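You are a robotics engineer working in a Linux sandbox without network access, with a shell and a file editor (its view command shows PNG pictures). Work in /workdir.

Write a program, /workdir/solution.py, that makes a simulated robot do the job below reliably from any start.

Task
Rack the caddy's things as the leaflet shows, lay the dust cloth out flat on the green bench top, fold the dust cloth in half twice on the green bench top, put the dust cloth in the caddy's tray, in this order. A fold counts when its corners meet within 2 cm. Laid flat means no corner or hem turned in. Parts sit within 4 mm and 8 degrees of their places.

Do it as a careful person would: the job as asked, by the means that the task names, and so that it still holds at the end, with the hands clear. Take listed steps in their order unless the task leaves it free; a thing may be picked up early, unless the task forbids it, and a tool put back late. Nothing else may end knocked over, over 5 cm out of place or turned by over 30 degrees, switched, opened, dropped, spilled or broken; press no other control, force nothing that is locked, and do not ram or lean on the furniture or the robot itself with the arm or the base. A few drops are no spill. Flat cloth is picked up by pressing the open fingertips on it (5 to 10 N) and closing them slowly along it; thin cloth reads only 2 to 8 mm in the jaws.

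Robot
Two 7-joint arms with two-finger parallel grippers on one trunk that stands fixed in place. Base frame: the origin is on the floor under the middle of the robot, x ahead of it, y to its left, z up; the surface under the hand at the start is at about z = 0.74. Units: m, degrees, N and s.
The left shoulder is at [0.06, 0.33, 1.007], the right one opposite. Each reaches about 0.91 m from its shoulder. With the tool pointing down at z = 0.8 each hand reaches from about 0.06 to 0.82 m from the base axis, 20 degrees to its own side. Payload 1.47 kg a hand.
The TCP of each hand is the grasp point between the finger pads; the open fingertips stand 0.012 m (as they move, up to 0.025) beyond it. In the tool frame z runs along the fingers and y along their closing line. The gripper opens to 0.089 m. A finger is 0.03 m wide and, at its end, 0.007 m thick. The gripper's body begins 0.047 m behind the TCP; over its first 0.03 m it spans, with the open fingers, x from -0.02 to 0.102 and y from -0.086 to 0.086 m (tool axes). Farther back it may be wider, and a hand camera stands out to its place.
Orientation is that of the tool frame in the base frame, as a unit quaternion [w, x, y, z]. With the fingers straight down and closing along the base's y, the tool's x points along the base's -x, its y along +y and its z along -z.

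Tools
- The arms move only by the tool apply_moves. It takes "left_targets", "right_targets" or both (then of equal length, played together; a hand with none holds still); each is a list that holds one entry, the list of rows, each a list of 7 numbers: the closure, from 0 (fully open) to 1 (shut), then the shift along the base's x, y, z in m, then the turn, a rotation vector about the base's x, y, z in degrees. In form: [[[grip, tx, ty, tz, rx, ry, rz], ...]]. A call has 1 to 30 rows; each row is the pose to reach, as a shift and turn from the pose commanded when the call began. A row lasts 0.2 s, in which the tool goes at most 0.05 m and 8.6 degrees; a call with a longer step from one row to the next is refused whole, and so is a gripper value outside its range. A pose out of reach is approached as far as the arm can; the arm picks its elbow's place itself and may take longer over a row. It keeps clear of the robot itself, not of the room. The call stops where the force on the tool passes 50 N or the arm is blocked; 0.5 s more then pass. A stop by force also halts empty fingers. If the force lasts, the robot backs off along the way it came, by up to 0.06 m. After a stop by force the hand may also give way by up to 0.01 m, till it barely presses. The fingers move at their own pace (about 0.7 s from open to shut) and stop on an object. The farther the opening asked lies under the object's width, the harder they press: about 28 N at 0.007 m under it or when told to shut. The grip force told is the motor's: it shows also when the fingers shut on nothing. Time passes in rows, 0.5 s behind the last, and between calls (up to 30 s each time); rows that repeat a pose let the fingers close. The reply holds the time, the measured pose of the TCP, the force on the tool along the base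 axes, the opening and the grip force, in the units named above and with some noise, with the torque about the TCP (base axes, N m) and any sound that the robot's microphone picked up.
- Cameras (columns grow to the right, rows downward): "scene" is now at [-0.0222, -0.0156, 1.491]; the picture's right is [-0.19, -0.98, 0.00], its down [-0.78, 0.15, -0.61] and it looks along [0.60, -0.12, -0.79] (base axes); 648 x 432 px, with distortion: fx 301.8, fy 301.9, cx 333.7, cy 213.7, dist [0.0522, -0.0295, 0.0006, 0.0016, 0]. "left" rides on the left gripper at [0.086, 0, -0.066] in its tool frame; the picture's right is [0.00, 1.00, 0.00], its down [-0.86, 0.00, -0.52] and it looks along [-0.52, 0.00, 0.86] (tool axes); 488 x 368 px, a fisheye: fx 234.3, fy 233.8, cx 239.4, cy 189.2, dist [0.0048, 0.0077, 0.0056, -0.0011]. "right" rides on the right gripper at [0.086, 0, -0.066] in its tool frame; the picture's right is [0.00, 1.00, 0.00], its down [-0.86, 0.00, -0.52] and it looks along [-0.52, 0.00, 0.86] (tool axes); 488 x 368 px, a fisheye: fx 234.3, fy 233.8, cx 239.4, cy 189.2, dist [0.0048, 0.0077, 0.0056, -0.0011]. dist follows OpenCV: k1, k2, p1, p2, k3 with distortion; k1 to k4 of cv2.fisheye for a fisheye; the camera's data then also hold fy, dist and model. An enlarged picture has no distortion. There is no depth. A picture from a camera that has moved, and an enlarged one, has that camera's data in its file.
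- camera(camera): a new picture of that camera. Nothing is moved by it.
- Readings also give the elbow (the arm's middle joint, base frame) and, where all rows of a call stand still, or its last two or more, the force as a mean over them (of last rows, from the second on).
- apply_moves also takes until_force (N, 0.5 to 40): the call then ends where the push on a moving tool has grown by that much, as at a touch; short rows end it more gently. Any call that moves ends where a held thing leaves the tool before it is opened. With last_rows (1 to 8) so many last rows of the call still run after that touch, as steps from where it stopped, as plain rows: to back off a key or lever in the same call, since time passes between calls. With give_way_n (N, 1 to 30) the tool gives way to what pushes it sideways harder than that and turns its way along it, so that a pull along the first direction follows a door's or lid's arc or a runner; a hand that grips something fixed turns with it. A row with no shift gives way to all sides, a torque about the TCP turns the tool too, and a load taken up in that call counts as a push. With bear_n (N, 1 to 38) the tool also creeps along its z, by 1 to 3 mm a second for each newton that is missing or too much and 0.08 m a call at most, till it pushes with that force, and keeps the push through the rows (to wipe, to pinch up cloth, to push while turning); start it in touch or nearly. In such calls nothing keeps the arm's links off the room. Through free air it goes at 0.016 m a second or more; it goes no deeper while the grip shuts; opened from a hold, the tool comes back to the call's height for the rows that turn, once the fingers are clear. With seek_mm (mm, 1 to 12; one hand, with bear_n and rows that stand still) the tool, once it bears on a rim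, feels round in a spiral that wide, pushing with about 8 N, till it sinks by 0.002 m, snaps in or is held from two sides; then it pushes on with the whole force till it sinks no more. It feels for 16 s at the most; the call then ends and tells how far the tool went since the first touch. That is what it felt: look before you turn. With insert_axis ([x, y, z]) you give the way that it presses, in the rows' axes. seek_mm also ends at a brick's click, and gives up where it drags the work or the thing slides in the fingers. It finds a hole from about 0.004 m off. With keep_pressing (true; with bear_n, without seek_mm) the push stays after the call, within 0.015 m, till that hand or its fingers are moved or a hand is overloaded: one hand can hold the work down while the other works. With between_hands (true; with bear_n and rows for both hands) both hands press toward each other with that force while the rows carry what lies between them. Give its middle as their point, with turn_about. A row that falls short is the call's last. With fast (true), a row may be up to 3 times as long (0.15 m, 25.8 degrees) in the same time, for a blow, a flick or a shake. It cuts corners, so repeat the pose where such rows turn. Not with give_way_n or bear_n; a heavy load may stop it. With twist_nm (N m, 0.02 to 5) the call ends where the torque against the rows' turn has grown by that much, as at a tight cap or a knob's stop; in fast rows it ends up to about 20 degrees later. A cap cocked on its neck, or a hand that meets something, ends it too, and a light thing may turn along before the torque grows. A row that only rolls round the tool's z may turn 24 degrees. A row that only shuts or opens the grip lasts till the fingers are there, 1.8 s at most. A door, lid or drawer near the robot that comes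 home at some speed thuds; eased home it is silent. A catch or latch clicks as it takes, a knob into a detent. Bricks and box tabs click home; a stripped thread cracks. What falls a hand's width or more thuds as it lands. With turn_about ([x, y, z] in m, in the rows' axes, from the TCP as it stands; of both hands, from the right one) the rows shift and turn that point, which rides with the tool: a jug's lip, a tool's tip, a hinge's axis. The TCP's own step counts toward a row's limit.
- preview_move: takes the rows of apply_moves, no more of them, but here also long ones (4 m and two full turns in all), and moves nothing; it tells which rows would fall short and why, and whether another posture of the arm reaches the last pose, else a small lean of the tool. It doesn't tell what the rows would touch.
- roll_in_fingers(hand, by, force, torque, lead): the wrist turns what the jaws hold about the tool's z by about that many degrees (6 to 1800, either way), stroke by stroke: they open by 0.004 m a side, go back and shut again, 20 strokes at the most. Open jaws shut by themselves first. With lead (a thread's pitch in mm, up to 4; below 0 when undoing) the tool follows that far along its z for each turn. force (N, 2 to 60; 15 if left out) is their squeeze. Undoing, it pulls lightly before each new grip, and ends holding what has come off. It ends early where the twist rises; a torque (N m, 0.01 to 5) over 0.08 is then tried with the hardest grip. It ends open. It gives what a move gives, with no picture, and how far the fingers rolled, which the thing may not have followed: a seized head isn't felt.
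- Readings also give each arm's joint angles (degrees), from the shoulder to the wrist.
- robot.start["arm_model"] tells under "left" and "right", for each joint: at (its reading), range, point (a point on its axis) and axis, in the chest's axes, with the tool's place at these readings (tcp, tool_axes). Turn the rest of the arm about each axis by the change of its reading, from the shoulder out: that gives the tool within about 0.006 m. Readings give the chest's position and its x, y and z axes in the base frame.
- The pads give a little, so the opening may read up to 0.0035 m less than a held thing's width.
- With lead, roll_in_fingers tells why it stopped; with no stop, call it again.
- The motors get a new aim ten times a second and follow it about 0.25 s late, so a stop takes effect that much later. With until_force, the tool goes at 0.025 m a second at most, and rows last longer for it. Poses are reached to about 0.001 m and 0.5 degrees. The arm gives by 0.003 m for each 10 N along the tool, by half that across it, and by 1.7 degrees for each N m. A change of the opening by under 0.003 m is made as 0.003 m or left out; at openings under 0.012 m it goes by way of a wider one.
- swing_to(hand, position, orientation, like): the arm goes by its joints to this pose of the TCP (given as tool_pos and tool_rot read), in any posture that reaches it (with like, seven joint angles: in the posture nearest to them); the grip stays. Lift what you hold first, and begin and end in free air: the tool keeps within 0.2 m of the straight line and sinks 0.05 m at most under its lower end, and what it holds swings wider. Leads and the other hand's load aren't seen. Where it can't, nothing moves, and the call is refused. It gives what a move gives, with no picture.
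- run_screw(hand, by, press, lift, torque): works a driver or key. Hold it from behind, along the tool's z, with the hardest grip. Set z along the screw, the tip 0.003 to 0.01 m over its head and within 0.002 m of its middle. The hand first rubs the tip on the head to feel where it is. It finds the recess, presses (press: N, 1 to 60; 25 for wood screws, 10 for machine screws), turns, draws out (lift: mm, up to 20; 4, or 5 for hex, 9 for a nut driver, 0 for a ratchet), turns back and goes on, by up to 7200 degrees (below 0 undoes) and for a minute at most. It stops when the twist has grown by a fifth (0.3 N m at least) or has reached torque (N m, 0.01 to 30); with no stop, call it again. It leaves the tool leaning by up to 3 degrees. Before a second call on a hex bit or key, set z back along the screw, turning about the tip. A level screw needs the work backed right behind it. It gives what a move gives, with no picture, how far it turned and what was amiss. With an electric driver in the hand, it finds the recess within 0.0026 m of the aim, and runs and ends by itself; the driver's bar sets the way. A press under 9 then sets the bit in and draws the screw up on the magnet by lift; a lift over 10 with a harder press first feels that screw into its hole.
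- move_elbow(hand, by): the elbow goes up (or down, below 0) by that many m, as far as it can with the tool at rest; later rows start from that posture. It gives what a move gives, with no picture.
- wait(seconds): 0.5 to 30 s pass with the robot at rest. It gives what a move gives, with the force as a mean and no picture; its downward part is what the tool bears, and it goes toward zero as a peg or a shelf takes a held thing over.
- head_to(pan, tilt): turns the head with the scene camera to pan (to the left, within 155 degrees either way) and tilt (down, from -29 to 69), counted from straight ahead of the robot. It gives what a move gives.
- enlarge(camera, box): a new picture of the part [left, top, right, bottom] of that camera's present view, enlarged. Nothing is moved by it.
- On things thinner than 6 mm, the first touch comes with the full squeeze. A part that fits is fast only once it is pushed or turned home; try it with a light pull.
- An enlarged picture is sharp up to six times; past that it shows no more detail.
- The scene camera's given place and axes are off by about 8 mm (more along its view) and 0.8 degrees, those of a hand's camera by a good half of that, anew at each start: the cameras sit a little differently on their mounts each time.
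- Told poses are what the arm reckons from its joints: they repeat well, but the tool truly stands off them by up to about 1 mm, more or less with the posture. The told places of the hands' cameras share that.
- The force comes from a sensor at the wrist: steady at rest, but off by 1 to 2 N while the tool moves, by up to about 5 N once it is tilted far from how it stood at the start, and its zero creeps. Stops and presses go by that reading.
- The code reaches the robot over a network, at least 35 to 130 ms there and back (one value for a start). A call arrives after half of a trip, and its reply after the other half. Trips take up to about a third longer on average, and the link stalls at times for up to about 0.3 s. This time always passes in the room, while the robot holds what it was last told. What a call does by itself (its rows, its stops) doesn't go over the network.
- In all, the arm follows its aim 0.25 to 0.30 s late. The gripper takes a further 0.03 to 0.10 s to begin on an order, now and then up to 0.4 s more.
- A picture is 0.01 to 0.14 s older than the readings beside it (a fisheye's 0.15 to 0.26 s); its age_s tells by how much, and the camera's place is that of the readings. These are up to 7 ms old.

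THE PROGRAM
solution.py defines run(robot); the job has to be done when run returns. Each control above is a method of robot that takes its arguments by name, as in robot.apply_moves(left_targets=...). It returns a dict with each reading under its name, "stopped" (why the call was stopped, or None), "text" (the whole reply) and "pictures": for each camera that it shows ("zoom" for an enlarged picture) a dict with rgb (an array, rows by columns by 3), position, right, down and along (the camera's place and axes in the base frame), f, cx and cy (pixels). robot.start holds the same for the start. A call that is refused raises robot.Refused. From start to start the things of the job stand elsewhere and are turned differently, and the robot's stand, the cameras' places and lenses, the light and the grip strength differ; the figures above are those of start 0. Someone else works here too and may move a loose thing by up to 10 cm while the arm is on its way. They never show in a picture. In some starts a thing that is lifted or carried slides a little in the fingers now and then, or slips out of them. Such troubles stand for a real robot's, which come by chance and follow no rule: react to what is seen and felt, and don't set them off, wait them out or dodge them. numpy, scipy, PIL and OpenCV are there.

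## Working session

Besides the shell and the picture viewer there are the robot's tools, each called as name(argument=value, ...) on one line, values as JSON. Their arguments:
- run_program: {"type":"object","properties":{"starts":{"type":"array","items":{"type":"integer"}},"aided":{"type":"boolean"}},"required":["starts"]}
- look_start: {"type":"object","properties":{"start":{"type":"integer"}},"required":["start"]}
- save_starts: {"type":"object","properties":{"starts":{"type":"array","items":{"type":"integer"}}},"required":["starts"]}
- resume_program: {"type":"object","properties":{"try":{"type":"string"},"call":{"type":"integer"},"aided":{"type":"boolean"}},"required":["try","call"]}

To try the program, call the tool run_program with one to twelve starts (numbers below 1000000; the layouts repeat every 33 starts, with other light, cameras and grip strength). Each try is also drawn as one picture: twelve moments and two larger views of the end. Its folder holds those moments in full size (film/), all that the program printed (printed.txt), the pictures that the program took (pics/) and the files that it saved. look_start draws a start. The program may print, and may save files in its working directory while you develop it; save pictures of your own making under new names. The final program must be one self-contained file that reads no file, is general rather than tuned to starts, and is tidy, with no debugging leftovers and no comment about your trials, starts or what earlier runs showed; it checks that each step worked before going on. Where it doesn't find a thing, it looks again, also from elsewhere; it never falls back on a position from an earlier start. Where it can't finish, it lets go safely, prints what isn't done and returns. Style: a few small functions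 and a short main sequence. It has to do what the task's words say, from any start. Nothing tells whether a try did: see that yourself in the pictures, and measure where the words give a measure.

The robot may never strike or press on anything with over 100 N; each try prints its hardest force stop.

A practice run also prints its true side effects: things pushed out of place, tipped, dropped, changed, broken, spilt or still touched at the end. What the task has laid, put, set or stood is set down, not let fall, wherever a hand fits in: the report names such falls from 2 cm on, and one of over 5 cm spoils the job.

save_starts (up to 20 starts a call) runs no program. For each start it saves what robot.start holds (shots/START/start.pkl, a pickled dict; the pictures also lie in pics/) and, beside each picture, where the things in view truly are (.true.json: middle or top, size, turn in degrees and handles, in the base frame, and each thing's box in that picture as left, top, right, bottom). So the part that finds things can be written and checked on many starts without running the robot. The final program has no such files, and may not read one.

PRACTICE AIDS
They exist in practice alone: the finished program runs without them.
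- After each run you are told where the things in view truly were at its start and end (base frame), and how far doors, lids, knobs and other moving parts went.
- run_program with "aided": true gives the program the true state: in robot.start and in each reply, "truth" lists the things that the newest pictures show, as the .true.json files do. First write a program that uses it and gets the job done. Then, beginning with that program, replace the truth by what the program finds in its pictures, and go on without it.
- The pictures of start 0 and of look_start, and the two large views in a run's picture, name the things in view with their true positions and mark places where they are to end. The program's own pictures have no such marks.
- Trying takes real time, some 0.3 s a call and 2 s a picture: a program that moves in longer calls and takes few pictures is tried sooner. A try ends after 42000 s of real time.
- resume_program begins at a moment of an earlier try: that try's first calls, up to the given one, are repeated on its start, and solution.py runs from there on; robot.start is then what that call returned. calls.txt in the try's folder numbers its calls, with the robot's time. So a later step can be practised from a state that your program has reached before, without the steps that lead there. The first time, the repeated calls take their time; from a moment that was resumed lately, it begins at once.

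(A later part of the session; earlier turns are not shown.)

```bash
cd /workdir; ls runs | tail -5; wc -l solution.py dev/src/*; cat dev/src/f_cloth.py
```

```text
047_start1040
047_start1042
047_start1045
047_start1048
047_start1051
  1279 solution.py
   222 dev/src/a_base.py
   140 dev/src/b_vision.py
   187 dev/src/c_caddy.py
   212 dev/src/d_rack.py
    71 dev/src/e_sight.py
   380 dev/src/f_cloth.py
    67 dev/src/g_job.py
  2558 total


# -------------------------------------------------------- handling the cloth

HEM_GRIP = 0.024  # how much of a hem the fingers take when it juts over the bench's edge
INSET = 0.03  # from the folded cloth's corners to the hold on its hems
PINCH = 0.05  # how much cloth the fingers gather for the first fold
FLAP = 0.021  # from a pinch's middle to the hem beside it
ELBOW_OUT = {"left": [35, 50, 30, 100, -85, 55, -147],  # postures in which a hand can lean far over at the edge
             "right": [-10, 40, 60, 140, -118, 66, 52]}
VIEW_BOX = [60, 40, 420, 280]


class Zone(NamedTuple):
    """The free part of the bench: its near edge and its middle."""
    edge: float
    y: float


def finger_end(width):
    """How far the fingers stand beyond the TCP at this opening."""
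    return np.interp(width, [0, 0.035, 0.05, 0.07, OPEN], [TIP, TIP, 0.0228, 0.0184, 0.012])


def with_width(pose, width, still):
    """The pose at another opening, with the finger on the side still staying where it is."""
    _, closing, fingers = pose.rotation.as_matrix().T
    shift = (closing * np.sign(closing[:2] @ still) * (pose.width - width) / 2
             + fingers * (finger_end(pose.width) - finger_end(width)))
    return pose.moved(shift[:2], shift[2]).but(width=width)


def poses(rig, hands=SIDE):
    return {hand: rig.pose(hand) for hand in hands}


def follow(rig, pairs, **options):
    rig.move({hand: [pair[hand] for pair in pairs] for hand in SIDE}, **options)


def check_cloth_held(rig, hands):
    if any(map(rig.empty, hands)):
        raise Failed("the cloth is not in the fingers")


def withdraw(rig):
    """Takes both hands up and apart."""
    rig.move({hand: in_reach(hand, pose.moved(0.03 * SIDE[hand] * LEFT).but(z=max(pose.z, 0.87)))
              for hand, pose in poses(rig).items()})
    rig.swing("left", Pose(0.4, 0.45, 1.0, 0))
    rig.swing("right", Pose(0.45, -0.2, 1.02, 0))
    rig.move({hand: pose.but(width=OPEN) for hand, pose in poses(rig).items()})


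def set_down(rig):
    """Lowers whatever the hands hold till it touches, and lets it go."""
    loaded = poses(rig, [hand for hand in SIDE if rig.presses(hand) and not rig.empty(hand)])
    if loaded:
        rig.move({hand: in_reach(hand, pose.but(z=min(pose.z, BENCH_Z + 0.012))) for hand, pose in loaded.items()},
                 until_force=3)
    for hand in SIDE:
        rig.let_go(hand, min(rig.gap(hand) + 0.015, OPEN), HOVER_Z)


def look_down(rig, xy, yaw=0.0, hand="right"):
    pose = Pose(*xy - 0.045 * unit(yaw), 1.045, yaw, *12 * unit(yaw))
    too_far = distance(pose.xy, SHOULDER[hand][:2]) - 0.82
    rig.move({hand: in_reach(hand, pose.moved(-max(too_far, 0) * unit(yaw)), unit(yaw))}, rest=1)
    return rig.view(hand, VIEW_BOX)


def find_heap(rig, edge):
    return Outline(rig.view("scene"), (edge + 0.26, 0.2), (0.25, 0.45), 0.76)


def see_cloth(rig, zone):
    withdraw(rig)
    middle = np.array([zone.edge + CLOTH / 2, zone.y])
    return Outline(look_down(rig, middle), middle, CLOTH / 2 + 0.04, BENCH_Z + 0.002)


def see_strip(rig, zone):
    """Looks at the cloth after its first fold, with the left hand."""
    pose = rig.pose("left")
    rig.move({"left": in_reach("left", pose.moved(0.03 * LEFT, 0.08))})
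    view = look_down(rig, np.array([zone.edge + 0.04, zone.y + 0.12]), hand="left")
    strip = Outline(view, (zone.edge + 0.08, zone.y + 0.02), (0.14, 0.2), BENCH_Z + 0.004)
    if strip.size[0] > CLOTH / 2 + 0.02:
        raise Failed("the hems of the first fold do not meet")
    return strip


def see_packet(rig, zone):
    """Looks at the cloth after its second fold."""
    middle = np.array([zone.edge + 0.05, zone.y + CLOTH / 4])
    packet = Outline(look_down(rig, middle), middle, 0.2, BENCH_Z + 0.005)
    if packet.size.max() > CLOTH / 2 + 0.02:
        raise Failed("the hems of the second fold do not meet")
    return packet


def pressing(hand, xy, z, yaw, width, lean=0):
    """A pose with both fingertips on the plane z, turned from yaw no more than reaching it takes."""
    for turn in range(0, 40, 4):
        way = unit(wrap(yaw + SIDE[hand] * turn, bearing(hand, xy), 180))
        pose = in_reach(hand, Pose(*xy, z, yaw + SIDE[hand] * turn, *lean * way, width), way, headroom=0.06)
        tilt = np.hypot(pose.lean_x, pose.lean_y)
        if tilt < 47 and reaches(hand, pose.moved(up=0.06)):
            return pose.moved(up=0.015 * np.sin(np.radians(tilt)))
    raise Failed("the cloth is out of reach")


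def touch_down(rig, holds, gap):
    rig.move({hand: [in_reach(hand, hold.but(z=0.88)), hold.moved(up=0.04), hold.moved(up=gap)]
              for hand, hold in holds.items()})
    for hand, hold in holds.items():
        if not rig.move({hand: hold.moved(up=-0.012)}, step=0.005, until_force=3):
            raise Failed("the fingers felt nothing under them")


def pinch(rig, holds, gap):
    """Pinches the cloth up with these hands, wider and harder with one that missed it."""
    for force in (8, 9, 10):
        touch_down(rig, holds, gap)
        rig.move(poses(rig, holds), rest=3, bear_n=force)
        rig.move({hand: [pose.but(width=pose.width / 2), pose.but(width=0)]
                  for hand, pose in poses(rig, holds).items()}, rest=4, bear_n=force)
        rig.move({hand: pose.moved(up=0.03) for hand, pose in poses(rig, holds).items()}, step=0.015)
        holds = {hand: hold.but(width=hold.width + 0.008) for hand, hold in holds.items() if rig.empty(hand)}
        if not holds:
            return
    raise Failed("the cloth could not be pinched up")


def push_back_leaflet(rig, zone):
    """Nudges the leaflet's stand back where it leaves the cloth no room."""
    for _ in range(3):
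        foot = nearest_obstacle(look_down(rig, np.array([zone.edge + CLOTH / 2, zone.y])), zone)
        if foot[0] > zone.edge + CLOTH + 0.017:
            return
        start = in_reach("right", Pose(*foot - 0.035 * AWAY, BENCH_Z + 0.008, 90, 30, 0, 0), AWAY, 0.06)
        end = in_reach("right", start.but(x=zone.edge + CLOTH + 0.01), AWAY)
        rig.move({"right": [start.moved(-0.04 * AWAY, 0.1), start]})
        rig.move({"right": end}, until_force=15)
        rig.move({"right": start.moved(-0.04 * AWAY, 0.1)})


def pinch_corners(rig, xy):
    """Pinches up the two near corners of the cloth that lies about xy."""
    heap = Outline(look_down(rig, xy, bearing("right", xy)), xy, 0.25, 0.75)
    holds = {}
    for hand, inset, lean in (("left", 0.01, 0), ("right", 0.02, 30)):
        spot = heap.corner(NEAR, SIDE[hand]) + turned((0.029, -SIDE[hand] * inset), heap.yaw)
        holds[hand] = pressing(hand, spot, 0.7465, heap.yaw + 92, 0.045, lean)
    for hand in ("right", "left"):
        rig.swing(hand, in_reach(hand, holds[hand].but(z=0.9)))
    pinch(rig, holds, gap=0.03)


def hang_and_lay(rig, zone):
    """Hangs the cloth taut from its held corners and lays it toward the robot.

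    The hands open beyond the bench's edge, where the pinched hem can spring out.
    """
    start = poses(rig)
    span = start["left"].xy - start["right"].xy
    middle, half, askew = start["right"].xy + span / 2, distance(span, 0) / 2 - 0.004, wrap(heading(span) - 90)

    def pair(xy, z, half, askew=0.0):
        arm = half * unit(90 + askew)
        return {hand: in_reach(hand, Pose(*xy + SIDE[hand] * arm, z, 90 * round(pose.yaw / 90) + askew, width=0))
                for hand, pose in start.items()}

    free = np.array([0.52, zone.y + 0.01])  # the right hand holds farther from its side than the left one
    rig.move({hand: in_reach(hand, pose.but(z=0.93)) for hand, pose in start.items()}, step=0.035)
    follow(rig, [pair(0.7 * middle + 0.3 * free, 1.09, half, 0.6 * askew), pair(free, 1.1, half)], step=0.04)
    check_cloth_held(rig, SIDE)
    follow(rig, [pair(free, 1.1, CLOTH / 2)], step=0.005, until_force=2)
    half = distance(rig.pose("left").xy, rig.pose("right").xy) / 2 - 0.003
    way = [pair(np.array([zone.edge + x, free[1]]), z, half)
           for x, z in ((0.3, 1.06), (0.25, 1.005), (0.02, 0.775), (-0.03, 0.75))]
    follow(rig, way[:1], step=0.035, rest=1)
    follow(rig, way[1:], step=0.025)
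    check_cloth_held(rig, SIDE)
    rig.move({hand: pose.but(width=0.05) for hand, pose in poses(rig).items()}, rest=1)
    rig.move({hand: pose.moved(-0.01 * AWAY, 0.06) for hand, pose in poses(rig).items()}, step=0.02)


def draw(rig, ends, shifts):
    """Presses a fingertip of each of these hands on the cloth and draws it along by its shift, to its end."""
    touch_down(rig, {hand: end.moved(-shifts[hand]) for hand, end in ends.items()}, 0.015)
    rig.move(poses(rig, ends), rest=2, bear_n=5)
    rig.move({hand: pose.moved(shifts[hand]) for hand, pose in poses(rig, ends).items()}, step=0.008, bear_n=5)


def draw_in(rig, zone):
    """Draws the laid cloth by its far corners till it is all on the bench; gives its outline."""
    places, ends = {}, {}
    for hand, side in SIDE.items():
        places[hand] = np.array([zone.edge + CLOTH + 0.006, zone.y + side * (CLOTH / 2 - 0.002)])
        end = Pose(*places[hand] - (0.024, side * 0.028), BENCH_Z + 0.004, -90 * side, 10, 0, 0)
        ends[hand] = in_reach(hand, end, AWAY, 0.06)
    for drawn in range(3):
        outline = see_cloth(rig, zone)
        shifts = {hand: places[hand] - outline.corner(FAR, side) for hand, side in SIDE.items()}
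        if drawn == 2 or distance(list(shifts.values()), 0).max() < 0.012:
            return outline
        draw(rig, ends, shifts)


def spread_cloth(rig, zone):
    """Lays the cloth out flat; gives its outline."""
    for _ in range(3):
        with suppress(Failed):
            pinch_corners(rig, find_heap(rig, zone.edge).centre)
            hang_and_lay(rig, zone)
            outline = draw_in(rig, zone)
            if outline.dent() < 0.016:
                return outline
        set_down(rig)
        withdraw(rig)
        rig.park("left")
    raise Failed("the cloth would not lie flat")


def pinch_middle(rig, outline):
    """Pinches the spread cloth up at both ends of its middle line."""
    middles = {hand: (outline.corner(NEAR, side) + outline.corner(FAR, side)) / 2 - 0.003 * AWAY
               for hand, side in SIDE.items()}
    way = heading(middles["left"] - middles["right"])
    holds = {hand: pressing(hand, middles[hand] - side * FLAP * unit(way), BENCH_Z + 0.002, way + 90 * side + 90, PINCH)
             for hand, side in SIDE.items()}
    pinch(rig, holds, gap=0.012)


def fold_once(rig, zone):
    """Lifts the cloth by its middle line and lays it away from the robot, the right corners jutting over the edge.

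    The right hand keeps hold of the crease. Gives the frame of the middle of the hems.
    """
    start, hang, askew = poses(rig), (CLOTH - PINCH) / 2, -7
    half = distance(start["left"].xy, start["right"].xy) / 2

    def pair(x, z, yaw):
        middle = (zone.edge + x - 0.007, zone.y, yaw)
        return {hand: in_reach(hand, Pose(*placed((0, side * half), middle), BENCH_Z + z, yaw - 90 * side, width=0))
                for hand, side in SIDE.items()}

    rig.move({hand: in_reach(hand, pose.but(z=BENCH_Z + hang + 0.025)) for hand, pose in start.items()}, step=0.02)
    rig.move(pair(-0.025, hang + 0.02, 0), step=0.025, rest=1)
    follow(rig, [pair(-0.022, hang - 0.03, 0), pair(0.03, hang - 0.045, 0),
                 pair(hang - 0.045, 0.04, askew), pair(hang, 0.012, askew)], step=0.02)
    check_cloth_held(rig, SIDE)
    free_crease(rig, "left")
    return np.r_[placed((-hang - 0.003, 0), (zone.edge + hang - 0.007, zone.y, askew)), askew]


def free_crease(rig, hand):
    """Lets a pinched crease go and strokes it down."""
    rig.move({hand: rig.pose(hand).but(width=0.024)}, rest=1)
    pose = rig.pose(hand)
    stroke = ((0, 0.008), (0.03, 0.012), (0.03, 0.06))
    rig.move({hand: [in_reach(hand, pose.moved(x * AWAY, z)) for x, z in stroke]}, step=0.012)


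def hem_hold(hand, zone, y):
    """A hold on hems at the bench's edge, as flat as the robot's table and its other arm let the wrist be."""
    other_arm = SHOULDER[hand][:2] * (1, -1)
    room = zone.edge - max(0.135, other_arm[0] + 0.034 + np.sqrt(max(0.125 ** 2 - (y - other_arm[1]) ** 2, 0)))
    lean = np.degrees(np.arcsin(np.clip(room / 0.27, 0.47, 0.77)))
    return Pose(zone.edge - 0.004, y, BENCH_Z + np.interp(lean, (28, 50), (0.008, 0.002)), 90, lean, 0, 0)


def grip_hem(rig, hand, hold):
    """Comes up under the hems that jut over the edge and shuts on their faces."""
    wide = with_width(hold, 0.085, -AWAY)
    rig.swing(hand, wide.moved((-0.02, 0.03 * SIDE[hand]), 0.1), ELBOW_OUT[hand])
    under = ((-0.03, 0.07), (-0.03, -0.02), (-0.018, -0.042), (-0.002, -0.042))
    up = ((-0.002, -0.032), (-0.008, -0.022), (-0.009, -0.013), (-0.003, -0.007), (0, -0.002), (0, 0))
    rig.move({hand: [wide.moved(x * AWAY, z) for x, z in under]}, step=0.02)
    rig.move({hand: [wide.moved(x * AWAY, z) for x, z in up]}, step=0.005)
    rig.move({hand: [with_width(hold, width, -AWAY) for width in np.linspace(0.075, 0, 7)]}, rest=2)
    check_cloth_held(rig, [hand])


def free_hem(rig, hand, back):
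    """Opens the upper finger and draws the lower one out from under the hems."""
    opened = with_width(rig.pose(hand), 0.03, back)
    rig.move({hand: opened}, rest=1)
    rig.move({hand: [opened.moved(x * back, z) for x, z in ((0.015, 0), (0.03, 0.02), (0.035, 0.06))]}, step=0.01)


def fold_again(rig, zone, strip):
    """Turns the right half of the strip over onto its left half, by its hems and its crease."""
    way = strip[2]
    see_strip(rig, zone)
    grip_hem(rig, "left", hem_hold("left", zone, placed((0, FLAP - CLOTH / 2), strip)[1]))
    near, far = rig.pose("left"), rig.pose("right").but(lean_x=0, lean_y=0)

    def mirrored(pose, spring):
        return (*placed(turned(pose.xy - strip[:2], -way) * (1, -1) + spring, strip), BENCH_Z)

    near_goal = Pose(*mirrored(near, (0.004, 0.001)), 270 + 2 * way, *min(near.lean_x, 38) * unit(2 * way), 0)
    far_goal = Pose(*mirrored(far, (-0.001, -0.005)), far.yaw - 180, width=0)

    def pair(share, z, turn):
        left, right = (between(a, b, share).but(z=BENCH_Z + z, yaw=between(a, b, turn).yaw)
                       for a, b in ((near, near_goal), (far, far_goal)))
        slack = np.sin(np.pi * turn)  # the held hems stand across the strip while the hands turn
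        right = right.moved(-0.012 * slack * unit(way), -0.015 * slack * (share > 0.2))
        return {"left": left, "right": in_reach("right", right)}

    rise = ((0.02, 0.025, 0.08), (0.1, 0.065, 0.3), (0.25, 0.11, 0.45), (0.5, 0.13, 0.5))
    fall = ((0.6, 0.125, 0.7), (0.75, 0.103, 0.9), (0.9, 0.06, 1), (0.97, 0.03, 1), (1, 0.016, 1))
    for keys in (rise, fall):
        follow(rig, [pair(*key) for key in keys], step=0.02, roll=True)
    check_cloth_held(rig, SIDE)
    free_crease(rig, "right")
    free_hem(rig, "left", -unit(way))


def draw_to_edge(rig, zone):
    """Draws the folded cloth along till its corners jut over the edge; gives a hold on them."""
    for _ in range(3):
        packet = see_packet(rig, zone)
        hold = hem_hold("right", zone, packet.corner(NEAR, 1)[1] - INSET)
        jut = zone.edge - packet.near_side(hold.y)
        if jut > HEM_GRIP - 0.003:
            return hold
        end = in_reach("right", Pose(zone.edge + 0.022, hold.y - 0.015, BENCH_Z + 0.008, 90, 10, 0, 0), AWAY, 0.06)
        draw(rig, {"right": end}, {"right": (jut - HEM_GRIP - (hold.z - BENCH_Z)) * AWAY})
        rig.move({"right": rig.pose("right").moved(up=0.04)}, step=0.015)
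    raise Failed("the folded cloth would not slide to the edge")


def lift_packet(rig, hold):
    """Takes the folded cloth by its four corners."""
    grip_hem(rig, "right", hold)
    hold = rig.pose("right")
    way = ((0.01, 0, 0.04, 50), (0.06, -0.03, 0.13, 35), (0.1, -0.06, 0.23, 20), (0.06, -0.06, 0.35, 15))
    rig.move({"right": [in_reach("right", hold.moved((x, y), z).but(lean_x=min(lean, hold.lean_x)))
                        for x, y, z, lean in way]}, step=0.02)
    check_cloth_held(rig, ["right"])


def over_tray(caddy, x, y, z, lean):
    """A pose of the hand that holds the packet over the tray, with the rack not behind it."""
    ahead = bearing("right", caddy[:2])
    yaw = min(wrap(caddy[2] + np.array([0, 90, 180]), ahead), key=lambda yaw: abs(yaw - ahead + 25))
    xy = placed((x, y + CLOTH / 4 - INSET), np.r_[caddy[:2], yaw])
    return in_reach("right", Pose(*xy, TRAY_Z + z, yaw + 90, *lean * unit(yaw), 0))


def carry_packet(rig, survey):
    """Hangs the packet over the tray, following the caddy if that has been moved."""
    for _ in range(3):
        rig.move({"right": over_tray(survey.frame, 0.05, -0.06, 0.345, 15)}, step=0.025, rest=1)
        frame = fit_caddy(rig.view("right"), survey.frame)
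        if frame is None or distance(frame[:2], survey.frame[:2]) < 0.01:
            return
        survey.follow(frame)


def lay_packet(rig, caddy):
    """Lays the hanging packet in the middle of the tray.

    One finger pins the packet to the tray while the other lets its corners fall back.
    """
    rig.move({"right": over_tray(caddy, 0.083, -0.065, 0.22, 15)}, step=0.025, rest=1)
    way = ((0.083, -0.065, 0.175, 15), (0.053, -0.052, 0.15, 17), (0.003, -0.025, 0.1, 20),
           (-0.027, 0.002, 0.05, 20), (-0.042, 0.004, 0.028, 16), (-0.05, -0.004, 0.016, 12))
    rig.move({"right": [over_tray(caddy, *key) for key in way]}, step=0.015)
    end = over_tray(caddy, -0.05, -0.004, 0.004, 12)
    rig.move({"right": end}, step=0.004, until_force=2)
    check_cloth_held(rig, ["right"])
    back = unit(end.yaw + 90)
    opening = [with_width(rig.pose("right"), width, -back) for width in np.linspace(0.012, 0.034, 5)]
    rig.move({"right": opening}, rest=2)
    away = ((0.004, 0.015), (0.012, 0.06), (0.012, 0.16))
    rig.move({"right": [in_reach("right", opening[-1].moved(x * back, z)) for x, z in away]}, step=0.01)
```

```bash
cd /workdir; ls runs | cut -c1-3 | uniq -c | tail -14; cat dev/m_045.py; cat dev/st8.py; cat dev/src/e_sight.py dev/src/g_job.py
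```

```text
     12 034
     12 035
     12 036
     12 037
     12 038
      1 039
      1 040
      1 041
      1 042
      1 043
     12 044
     12 045
      1 046
     12 047

def look(rig,tag):
    rig.call('enlarge',camera='scene',box=[100,100,548,400]); _corners(rig,'K '+tag)
_gh=grip_hem
def grip_hem(rig,hand,hold):
    _corners(rig,'K pushed' if hand=='right' else 'K strip')
    _gh(rig,hand,hold); look(rig,'grip2' if hand=='right' else 'grip')
_fh=free_hem
def free_hem(rig,*a): rig.view('left'); _corners(rig,'K s1'); _fh(rig,*a); rig.view('left'); _corners(rig,'K free')
_cc=check_cloth_held
def check_cloth_held(rig,hands):
    who=sys._getframe(1).f_code.co_name
    if who=='lay_packet': rig.view('right'); _tray(rig,'K laid')
    if who=='lift_packet': look(rig,'lifted')
    _cc(rig,hands)
STARTS=[528+k for k in (1,4,8,9,13,14,18,20,23,26,29,31)]
K=STARTS.index(START) if START in STARTS else 0
VARIANT='CD'[K%2]
_fc=free_crease
def free_crease(rig,hand):
    if hand=='left' and VARIANT=='C': return _fc(rig,hand)
    opened=with_width(rig.pose(hand),0.04,-AWAY)
    rig.move({hand:[with_width(rig.pose(hand),w,-AWAY) for w in (0.013,0.026,0.04)]},rest=1)
    if hand=='right': rig.view('left'); _corners(rig,'K opened')
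    rig.move({hand:in_reach(hand,opened.moved(up=0.06))},step=0.012)
"""st8.py RUNS: corner offsets (c0,c2,c3 from c1) on the bench, at the edge and in the tray, in the packet's frame"""
import sys,glob,re,json,numpy as np
def load(runs):
    R=[]
    for run in runs:
      for d in sorted(glob.glob(f'/workdir/runs/{run}_start*'),key=lambda d:(open(d+'/log.txt').readline(),d)):
        L=open(d+'/log.txt').read().split('\n')
        if 'FOLD2' not in L: continue
        g=lambda l:np.array(json.loads(re.search(r'true (\[\[.*?\]\])',l)[1]),float)
        last=lambda tag:g([l for l in L[:L.index(tag)] if ' true [[' in l][-1]) if tag in L else None
        r=dict(s=run+'/'+d.split('start')[1],v=L[0][8:],F=last('FOLD2'),P=last('PUSHED'))
        b=[k for k,l in enumerate(L) if l.startswith('strip')][0]; r['S']=g([l for l in L[b:] if ' true [[' in l][0])
        for tag in('INTRAY','HOME'):
            l=[l for l in L if l.startswith(tag)]
            if l and any(x.startswith('INTRAY') for x in L):
                C=g(l[0])
                for k in range(4):
                    if C[1,0]<0<C[1,1]: break
                    C=np.c_[-C[:,1],C[:,0],C[:,2]]
                r[tag[0]]=C
        R.append(r)
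    return R
sp=lambda C:max(np.linalg.norm(a-b) for a in C for b in C)
f=lambda v:'%d,%d'%tuple(np.round(v[:2]))
rel=lambda C:f'{f(C[0]-C[1])} {f(C[2]-C[1])} {f(C[3]-C[2])} ={sp(C):.0f}'
if __name__=='__main__':
    R=load(sys.argv[1].split(','))
    for r in R: print(r['s'],r['v'],'S',f(r['S'][0]-r['S'][1]),f(r['S'][3]-r['S'][2]),'F',f(r['F'][1]-r['S'][1]),':',rel(r['F']),*(['| I',f(r['I'][1]),':',rel(r['I']),'z',r['I'][:,2].astype(int),'H%.0f'%sp(r['H'])] if 'H' in r else []))
    for v in sorted({r['v'] for r in R}):
      for k in 'FPIH':
        A=np.array([np.r_[(C[0]-C[1])[:2],(C[2]-C[1])[:2],(C[3]-C[2])[:2],sp(C)] for r in R if r['v']==v and (C:=r.get(k)) is not None])
        if len(A) and k in 'FI': print(v,k,len(A),A.mean(0).round(1),A.std(0).round(1))


# --------------------------------------------------------- seeing the cloth

CLOTH = 0.34  # its side
CLOTH_COLOUR = (170, 102, 32)
AWAY, LEFT = np.eye(2)
NEAR, FAR = -1, 1


class Outline:
    """The cloth's outline on the plane z: its area, its corners and the rectangle of its sides.

    Wood in the shade is nearly as orange, so the window (centre, half, yaw) should leave the caddy out.
    """

    def __init__(self, view, centre, half, z, yaw=0.0):
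        points = placed(grid(0, half, 0.001), np.r_[centre, yaw])
        mask = likeness(cv2.GaussianBlur(view.plan(points, z), (0, 0), 1.0), CLOTH_COLOUR, 0.42) > 0.5
        mask = cv2.morphologyEx(mask.astype(np.uint8), cv2.MORPH_OPEN, np.ones((5, 5)))
        mask = cv2.morphologyEx(mask, cv2.MORPH_CLOSE, np.ones((15, 15)))
        contours, _ = cv2.findContours(mask, cv2.RETR_EXTERNAL, cv2.CHAIN_APPROX_NONE)
        contour = max(contours, key=cv2.contourArea, default=None)
        self.area = 0 if contour is None else cv2.contourArea(contour) * 1e-6
        if self.area < 0.1 * CLOTH ** 2:
            raise Failed("the cloth was not found")
        self.rim = points[contour[:, 0, 1], contour[:, 0, 0]]
        middle, _, angle = cv2.minAreaRect(np.float32(1000 * self.rim))
        box = np.r_[np.array(middle) / 1000, wrap(angle, 0, 90)]
        local = turned(self.rim - box[:2], -box[2])
        central = abs(local) < 0.7 * local.max(axis=0)
        sides = np.array([[np.median(local[central[:, 1 - k] & (sign * local[:, k] > 0), k]) for k in (0, 1)]
                          for sign in (-1, 1)])
        self.centre, self.yaw, self.size = placed(sides.mean(axis=0), box), box[2], sides[1] - sides[0]

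    def point(self, away, left):
        return placed((away, left), np.r_[self.centre, self.yaw])

    def corner(self, end, side):
        return self.rim[np.argmax(self.rim @ turned((end, 1.3 * side), self.yaw))]

    def near_side(self, y):
        return np.median([self.rim[abs(self.rim[:, 1] - y - step) < 0.002, 0].min() for step in (-0.01, 0, 0.01)])

    def dent(self):
        """How far the worst corner or hem falls short of the spread cloth's."""
        local = abs(turned(self.rim - self.centre, -self.yaw))
        corners = [distance(self.rim, self.point(end * CLOTH / 2, side * CLOTH / 2)).min()
                   for end in (NEAR, FAR) for side in SIDE.values()]
        return max(CLOTH / 2 - local.max(axis=1).min(), *corners, *(CLOTH - self.size))


def bench_edge(view, y):
    """Where the bench's green top begins."""
    points = grid((0.45, y), (0.27, 0.2), 0.001)
    rgb = view.plan(points, BENCH_Z)
    green = np.percentile(rgb @ [-1, 2, -1] / (rgb.sum(axis=2) + 1), 60, axis=0) > 0.09
    first = np.flatnonzero(np.convolve(green, np.ones(20), "valid") == 20)
    if not first.size:
        raise Failed("the bench was not found")
    return points[0, first[0], 0] + 0.006


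def nearest_obstacle(view, zone):
    """The nearest point where the bare bench ends behind the zone."""
    points = grid((zone.edge + 0.35, zone.y), (0.1, CLOTH / 2 + 0.015), 0.002)
    covered = likeness(cv2.GaussianBlur(view.plan(points, BENCH_Z), (0, 0), 1.0), BENCH_COLOUR, 0.19) < 0.5
    covered = cv2.erode(covered.astype(np.uint8), np.ones((13, 3), np.uint8), anchor=(0, 6))
    covered[:, -1] = 1
    row = covered.argmax(axis=1).argmin()
    return points[row, covered[row].argmax()]


# ------------------------------------------------------------------ the job

def clear_zone(rig, survey, edge):
    """Makes room for the spread cloth between its heap and the caddy; gives that zone and the new survey."""
    caddy_limit = placed(CADDY_CORNERS, survey.frame)[:, 1].max() + CLOTH / 2 + 0.05
    y = min(find_heap(rig, edge).rim[:, 1].min() - CLOTH / 2 - 0.045, np.clip(caddy_limit, -0.05, 0))
    survey = slide_caddy(rig, survey, survey.frame - (0, max(caddy_limit - y, 0), 0))
    zone = Zone(bench_edge(look_down(rig, np.array([edge + 0.15, y])), y), y)
    push_back_leaflet(rig, zone)
    return zone, survey


def fold_twice(rig, zone, outline):
    """Folds the spread cloth; gives the outline of the packet."""
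    pinch_middle(rig, outline)
    fold_again(rig, zone, fold_once(rig, zone))
    withdraw(rig)
    return see_packet(rig, zone)


def stow_packet(rig, zone, survey):
    """Lays the folded cloth in the caddy's tray; gives the survey made before."""
    survey = survey_caddy(rig, survey.frame, survey.racked)
    lift_packet(rig, draw_to_edge(rig, zone))
    carry_packet(rig, survey)
    lay_packet(rig, survey.frame)
    tray = survey.frame[:2]
    laid = Outline(look_down(rig, tray, bearing("right", tray)), tray, 0.105, TRAY_Z + 0.005, survey.frame[2])
    if laid.area < 0.15 * CLOTH ** 2:
        raise Failed("the cloth does not lie in the tray")
    return survey


def do_job(rig):
    """Does the steps one after another, pausing after each."""
    rig.park("left")
    rig.call("head_to", pan=0, tilt=50)
    survey = survey_caddy(rig, calibrate(rig, find_caddy(rig)))
    home, edge = survey.frame, bench_edge(rig.view("scene"), 0)
    survey = rack_things(rig, survey, edge)
    yield
    zone, survey = clear_zone(rig, survey, edge)
    outline = spread_cloth(rig, zone)
    yield
    fold_twice(rig, zone, outline)
    yield
    survey = stow_packet(rig, zone, survey)
    yield
    slide_caddy(rig, survey, home)
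    yield


def run(robot):
    rig = Rig(robot)
    to_do = ["rack the things", "lay the cloth flat", "fold it twice", "put it in the tray", "slide the caddy back"]
    try:
        for _ in do_job(rig):
            to_do.pop(0)
    except Exception as failure:
        print(f"Stopped, because {failure}. Not done: {', '.join(to_do)}.")
        with suppress(Failed):
            set_down(rig)
    for hand in SIDE:
        with suppress(Failed):
            rig.park(hand)
```

```bash
cd /workdir; cat dev/src/a_base.py; cat dev/build.sh; ls dev
```

```text
"""Racks the paint caddy's things, then spreads, folds and stows the dust cloth.

Lengths are in metres and angles in degrees, in the base frame unless said otherwise.
"""
import re
from contextlib import suppress
from dataclasses import dataclass
from typing import NamedTuple

import cv2
import numpy as np
from scipy.ndimage import map_coordinates
from scipy.spatial.transform import Rotation

BENCH_Z = 0.74
OPEN = 0.089
TIP = 0.0245  # from the TCP to the ends of the shut fingers
CAMERA_OFFSET = 0.086  # from the fingers to the hand's camera
SIDE = {"left": 1, "right": -1}
SHOULDER = {"left": np.array([0.06, 0.33, 1.007]), "right": np.array([0.06, -0.33, 1.007])}


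class Failed(Exception):
    """A step did not work."""


# ------------------------------------------------------------------ geometry

def unit(angle):
    return np.array([np.cos(np.radians(angle)), np.sin(np.radians(angle))])


def heading(vector):
    return np.degrees(np.arctan2(vector[1], vector[0]))


def wrap(angle, about=0.0, period=360.0):
    return (angle - about + period / 2) % period - period / 2 + about


def distance(a, b):
    return np.linalg.norm(np.subtract(a, b), axis=-1)


def turned(points, angle):
    return np.asarray(points) @ np.array([unit(angle), unit(angle + 90)])


def placed(points, frame):
    """Points given in a frame (x, y, yaw), in the base frame."""
    return turned(points, frame[2]) + frame[:2]


class Pose(NamedTuple):
    """A hand: its fingertips, the side its camera is on, the way its fingers lean, its opening."""
    x: float
    y: float
    z: float
    yaw: float
    lean_x: float = 0.0
    lean_y: float = 0.0
    width: float = OPEN

    @property
    def xy(self):
        return np.array(self[:2])

    @property
    def rotation(self):
        lean = Rotation.from_rotvec([self.lean_y, -self.lean_x, 0], degrees=True)
        return lean * Rotation.from_euler("xz", [180, self.yaw], degrees=True)

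    @property
    def tcp(self):
        return self[:3] - self.rotation.apply([0, 0, TIP])

    def but(self, **changes):
        return self._replace(**changes)

    def moved(self, xy=(0, 0), up=0.0):
        return self.but(x=self.x + xy[0], y=self.y + xy[1], z=self.z + up)

    def leaning(self, lean):
        return self.but(lean_x=self.lean_x + lean[0], lean_y=self.lean_y + lean[1])


def between(start, end, share):
    return Pose(*np.add(start, share * np.subtract(end, start)))


def bearing(hand, xy):
    return heading(xy - SHOULDER[hand][:2])


def reaches(hand, pose):
    """Whether the arm can stretch or fold to this pose without winding up its wrist."""
    axis = pose.rotation.apply([0, 0, 1])
    wrist = pose.tcp - 0.247 * axis - SHOULDER[hand]
    stretch = np.hypot(wrist @ axis, np.linalg.norm(np.cross(wrist, axis)) - 0.076)
    return 0.18 < stretch < 0.635 and abs(wrap(pose.yaw - bearing(hand, pose.xy))) < 168


def in_reach(hand, pose, way=None, headroom=0.0):
    """The pose, leaning outward or inward (or along way) no more than reaching it takes."""
    way = unit(bearing(hand, pose.xy)) if way is None else way
    leans = (pose.leaning(angle * way) for angle in sorted(range(-30, 60, 2), key=abs))
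    return next((p for p in leans if reaches(hand, p.moved(up=headroom))), pose.leaning(45 * way))


# -------------------------------------------------------------------- robot

class Rig:
    """The robot, moved by absolute poses, with what is known about its cameras."""

    def __init__(self, robot):
        self.robot = robot
        self.readings = dict(robot.start)
        self.widths = dict.fromkeys(SIDE, OPEN)
        self.mounts = {camera: np.zeros(6) for camera in ("scene", *SIDE)}
        self.gains = {}

    def call(self, tool, **arguments):
        try:
            reply = getattr(self.robot, tool)(**arguments)
        except self.robot.Refused as refusal:
            raise Failed(f"{tool} was refused: {refusal}") from None
        self.readings.update(reply)
        return reply

    def pose(self, hand):
        rotation = Rotation.from_quat(np.roll(self.readings[hand + "_tool_rot"], -1))
        fingers = rotation.apply([0, 0, 1])
        tip = self.readings[hand + "_tool_pos"] + TIP * fingers
        lean = unit(heading(fingers)) * np.degrees(np.arctan2(np.hypot(*fingers[:2]), -fingers[2]))
        upright = Rotation.from_rotvec([-lean[1], lean[0], 0], degrees=True) * rotation
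        yaw = wrap(heading(upright.apply([1, 0, 0])), bearing(hand, tip[:2]))
        return Pose(*tip, yaw, *lean, self.widths[hand])

    def gap(self, hand):
        return self.readings[hand + "_gripper_width"]

    def presses(self, hand):
        return self.readings[hand + "_grip_force"] > 1.5

    def holds(self, hand, width):
        """Whether the jaws press on something about this wide."""
        return self.presses(hand) and 0.6 * width < self.gap(hand) < width + 0.003

    def empty(self, hand):
        """Whether the fingers have shut on nothing."""
        return self.gap(hand) < 0.0006

    def move(self, paths, step=0.044, turn=8.0, rest=0, roll=False, resumes=12, **options):
        """Leads each hand through its pose or list of poses. Tells whether until_force ended it.

        A hand never turns its camera toward its own shoulder, unless roll asks for the shortest turns.
        """
        keys = np.stack([np.vstack([self.pose(hand), path]) for hand, path in paths.items()], axis=1)
        for k, hand in enumerate(paths):
            yaws = [wrap(key[3], bearing(hand, key[:2])) for key in keys[:, k]]
            keys[:, k, 3] = np.unwrap(yaws, period=360) if roll else yaws
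        rows = []
        for a, b in zip(keys, keys[1:]):
            count = max(1, distance(a[:, :3], b[:, :3]).max() / step, distance(a[:, 3:6], b[:, 3:6]).max() / turn)
            rows += list(np.linspace(a, b, int(np.ceil(count)) + 1)[1:])
        rows += [keys[-1]] * rest
        origin = keys[0]
        while rows:
            count = next((n for n, row in enumerate(rows) if n == 30 or abs(row - origin)[:, 3].max() > 160), len(rows))
            stop = self._play(list(paths), origin, rows[:count], options) or ""
            if "left the tool" in stop and resumes:  # callers check their grip once the move is over
                left = np.array(rows[int(re.search(r"row (\d+)", stop)[1]) - 1:])
                return self.move(dict(zip(paths, left.swapaxes(0, 1))), step, turn, 0, roll, resumes - 1, **options)
            if "as much as was asked" in stop:
                return True
            if stop:
                raise Failed(stop)
            origin, rows = rows[count - 1], rows[count:]
        return False

    def _play(self, hands, origin, rows, options):
        targets = {}
        for k, hand in enumerate(hands):
            start, poses = Pose(*origin[k]), [Pose(*row[k]) for row in rows]
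            targets[hand + "_targets"] = [np.array([
                [np.clip(1 - p.width / OPEN, 0, 1), *(p.tcp - start.tcp),
                 *(p.rotation * start.rotation.inv()).as_rotvec(degrees=True)] for p in poses]).tolist()]
            self.widths[hand] = poses[-1].width
        return self.call("apply_moves", **targets, **options)["stopped"]

    def grip(self, hand, width):
        self.move({hand: self.pose(hand).but(width=width)})

    def let_go(self, hand, width, height):
        self.grip(hand, width)
        pose = self.pose(hand)
        self.move({hand: [pose.moved(up=0.03), in_reach(hand, pose.but(z=max(height, pose.z + 0.04)))]})

    def swing(self, hand, pose, like=None):
        """Goes to the pose by the joints; where the arm finds no way, from higher up and farther out."""
        way = bearing(hand, pose.xy)
        like = like or [-SIDE[hand] * way, 10, 0, 100, 0, 70, SIDE[hand] * wrap(pose.yaw - way)]
        for _ in range(4):
            with suppress(Failed):
                return self.call("swing_to", hand=hand, position=pose.tcp.tolist(), like=[float(a) for a in like],
                                 orientation=np.roll(pose.rotation.as_quat(), 1).tolist())
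            self.move({hand: in_reach(hand, self.pose(hand).moved((0, 0.03 * SIDE[hand]), 0.04))})
        raise Failed(f"the {hand} arm found no way")

    def park(self, hand):
        self.swing(hand, Pose(0.22, 0.68 * SIDE[hand], 1.06, 65 * SIDE[hand]))

    def view(self, camera, box=None):
        if box is None:
            picture = self.call("camera", camera=camera)["pictures"][camera]
        else:
            picture = self.call("enlarge", camera=camera, box=box)["pictures"]["zoom"]
        view = View(picture, self.mounts[camera])
        if camera not in self.gains:
            self.gains[camera] = BENCH_COLOUR / bench_colour(view)
        view.rgb *= self.gains[camera]
        return view
#!/bin/bash
# usage: build.sh MAIN.py  (dev build)
cd /workdir; cat dev/src/[a-y]_*.py dev/debug.py "$@" > solution.py; python3 -c "import ast;ast.parse(open('solution.py').read())"
br.py
brief.py
build.sh
bundle.py
cam.py
cl0.py
cl1.py
cl2.py
cl3.py
cl4.py
cu.py
cz.py
debug.py
dr.py
ed.py
f_cloth_019.py
f_cloth_020.py
f_cloth_021.py
f_cloth_023.py
f_cloth_024.py
f_cloth_025.py
f_cloth_038.py
f_cloth_045.py
fake.py
final_v1.py
final_v3.py
judge.py
k.py
k2.py
kc.sh
kcheck.py
kin.py
l.py
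l2.py
last.sh
lib0.py
load.py
logs.sh
lost.py
m_029.py
m_034.py
m_035.py
m_036.py
m_037.py
m_044.py
m_045.py
m_14.py
m_all.py
m_cloth.py
m_drop.py
m_kin.py
m_r1.py
m_r2.py
m_rack.py
m_sl.py
m_turn.py
maps.py
multi.py
mz.py
nat.py
old027
pc.py
pf.py
pk.py
plans.py
py
res.py
rl.py
rp.py
sheet.py
show.py
src
st.py
st2.py
st3.py
st4.py
st5.py
st6.py
st7.py
st8.py
st9.py
t1.py
t2.py
t3.py
v.py
x.sh
zi.py
```

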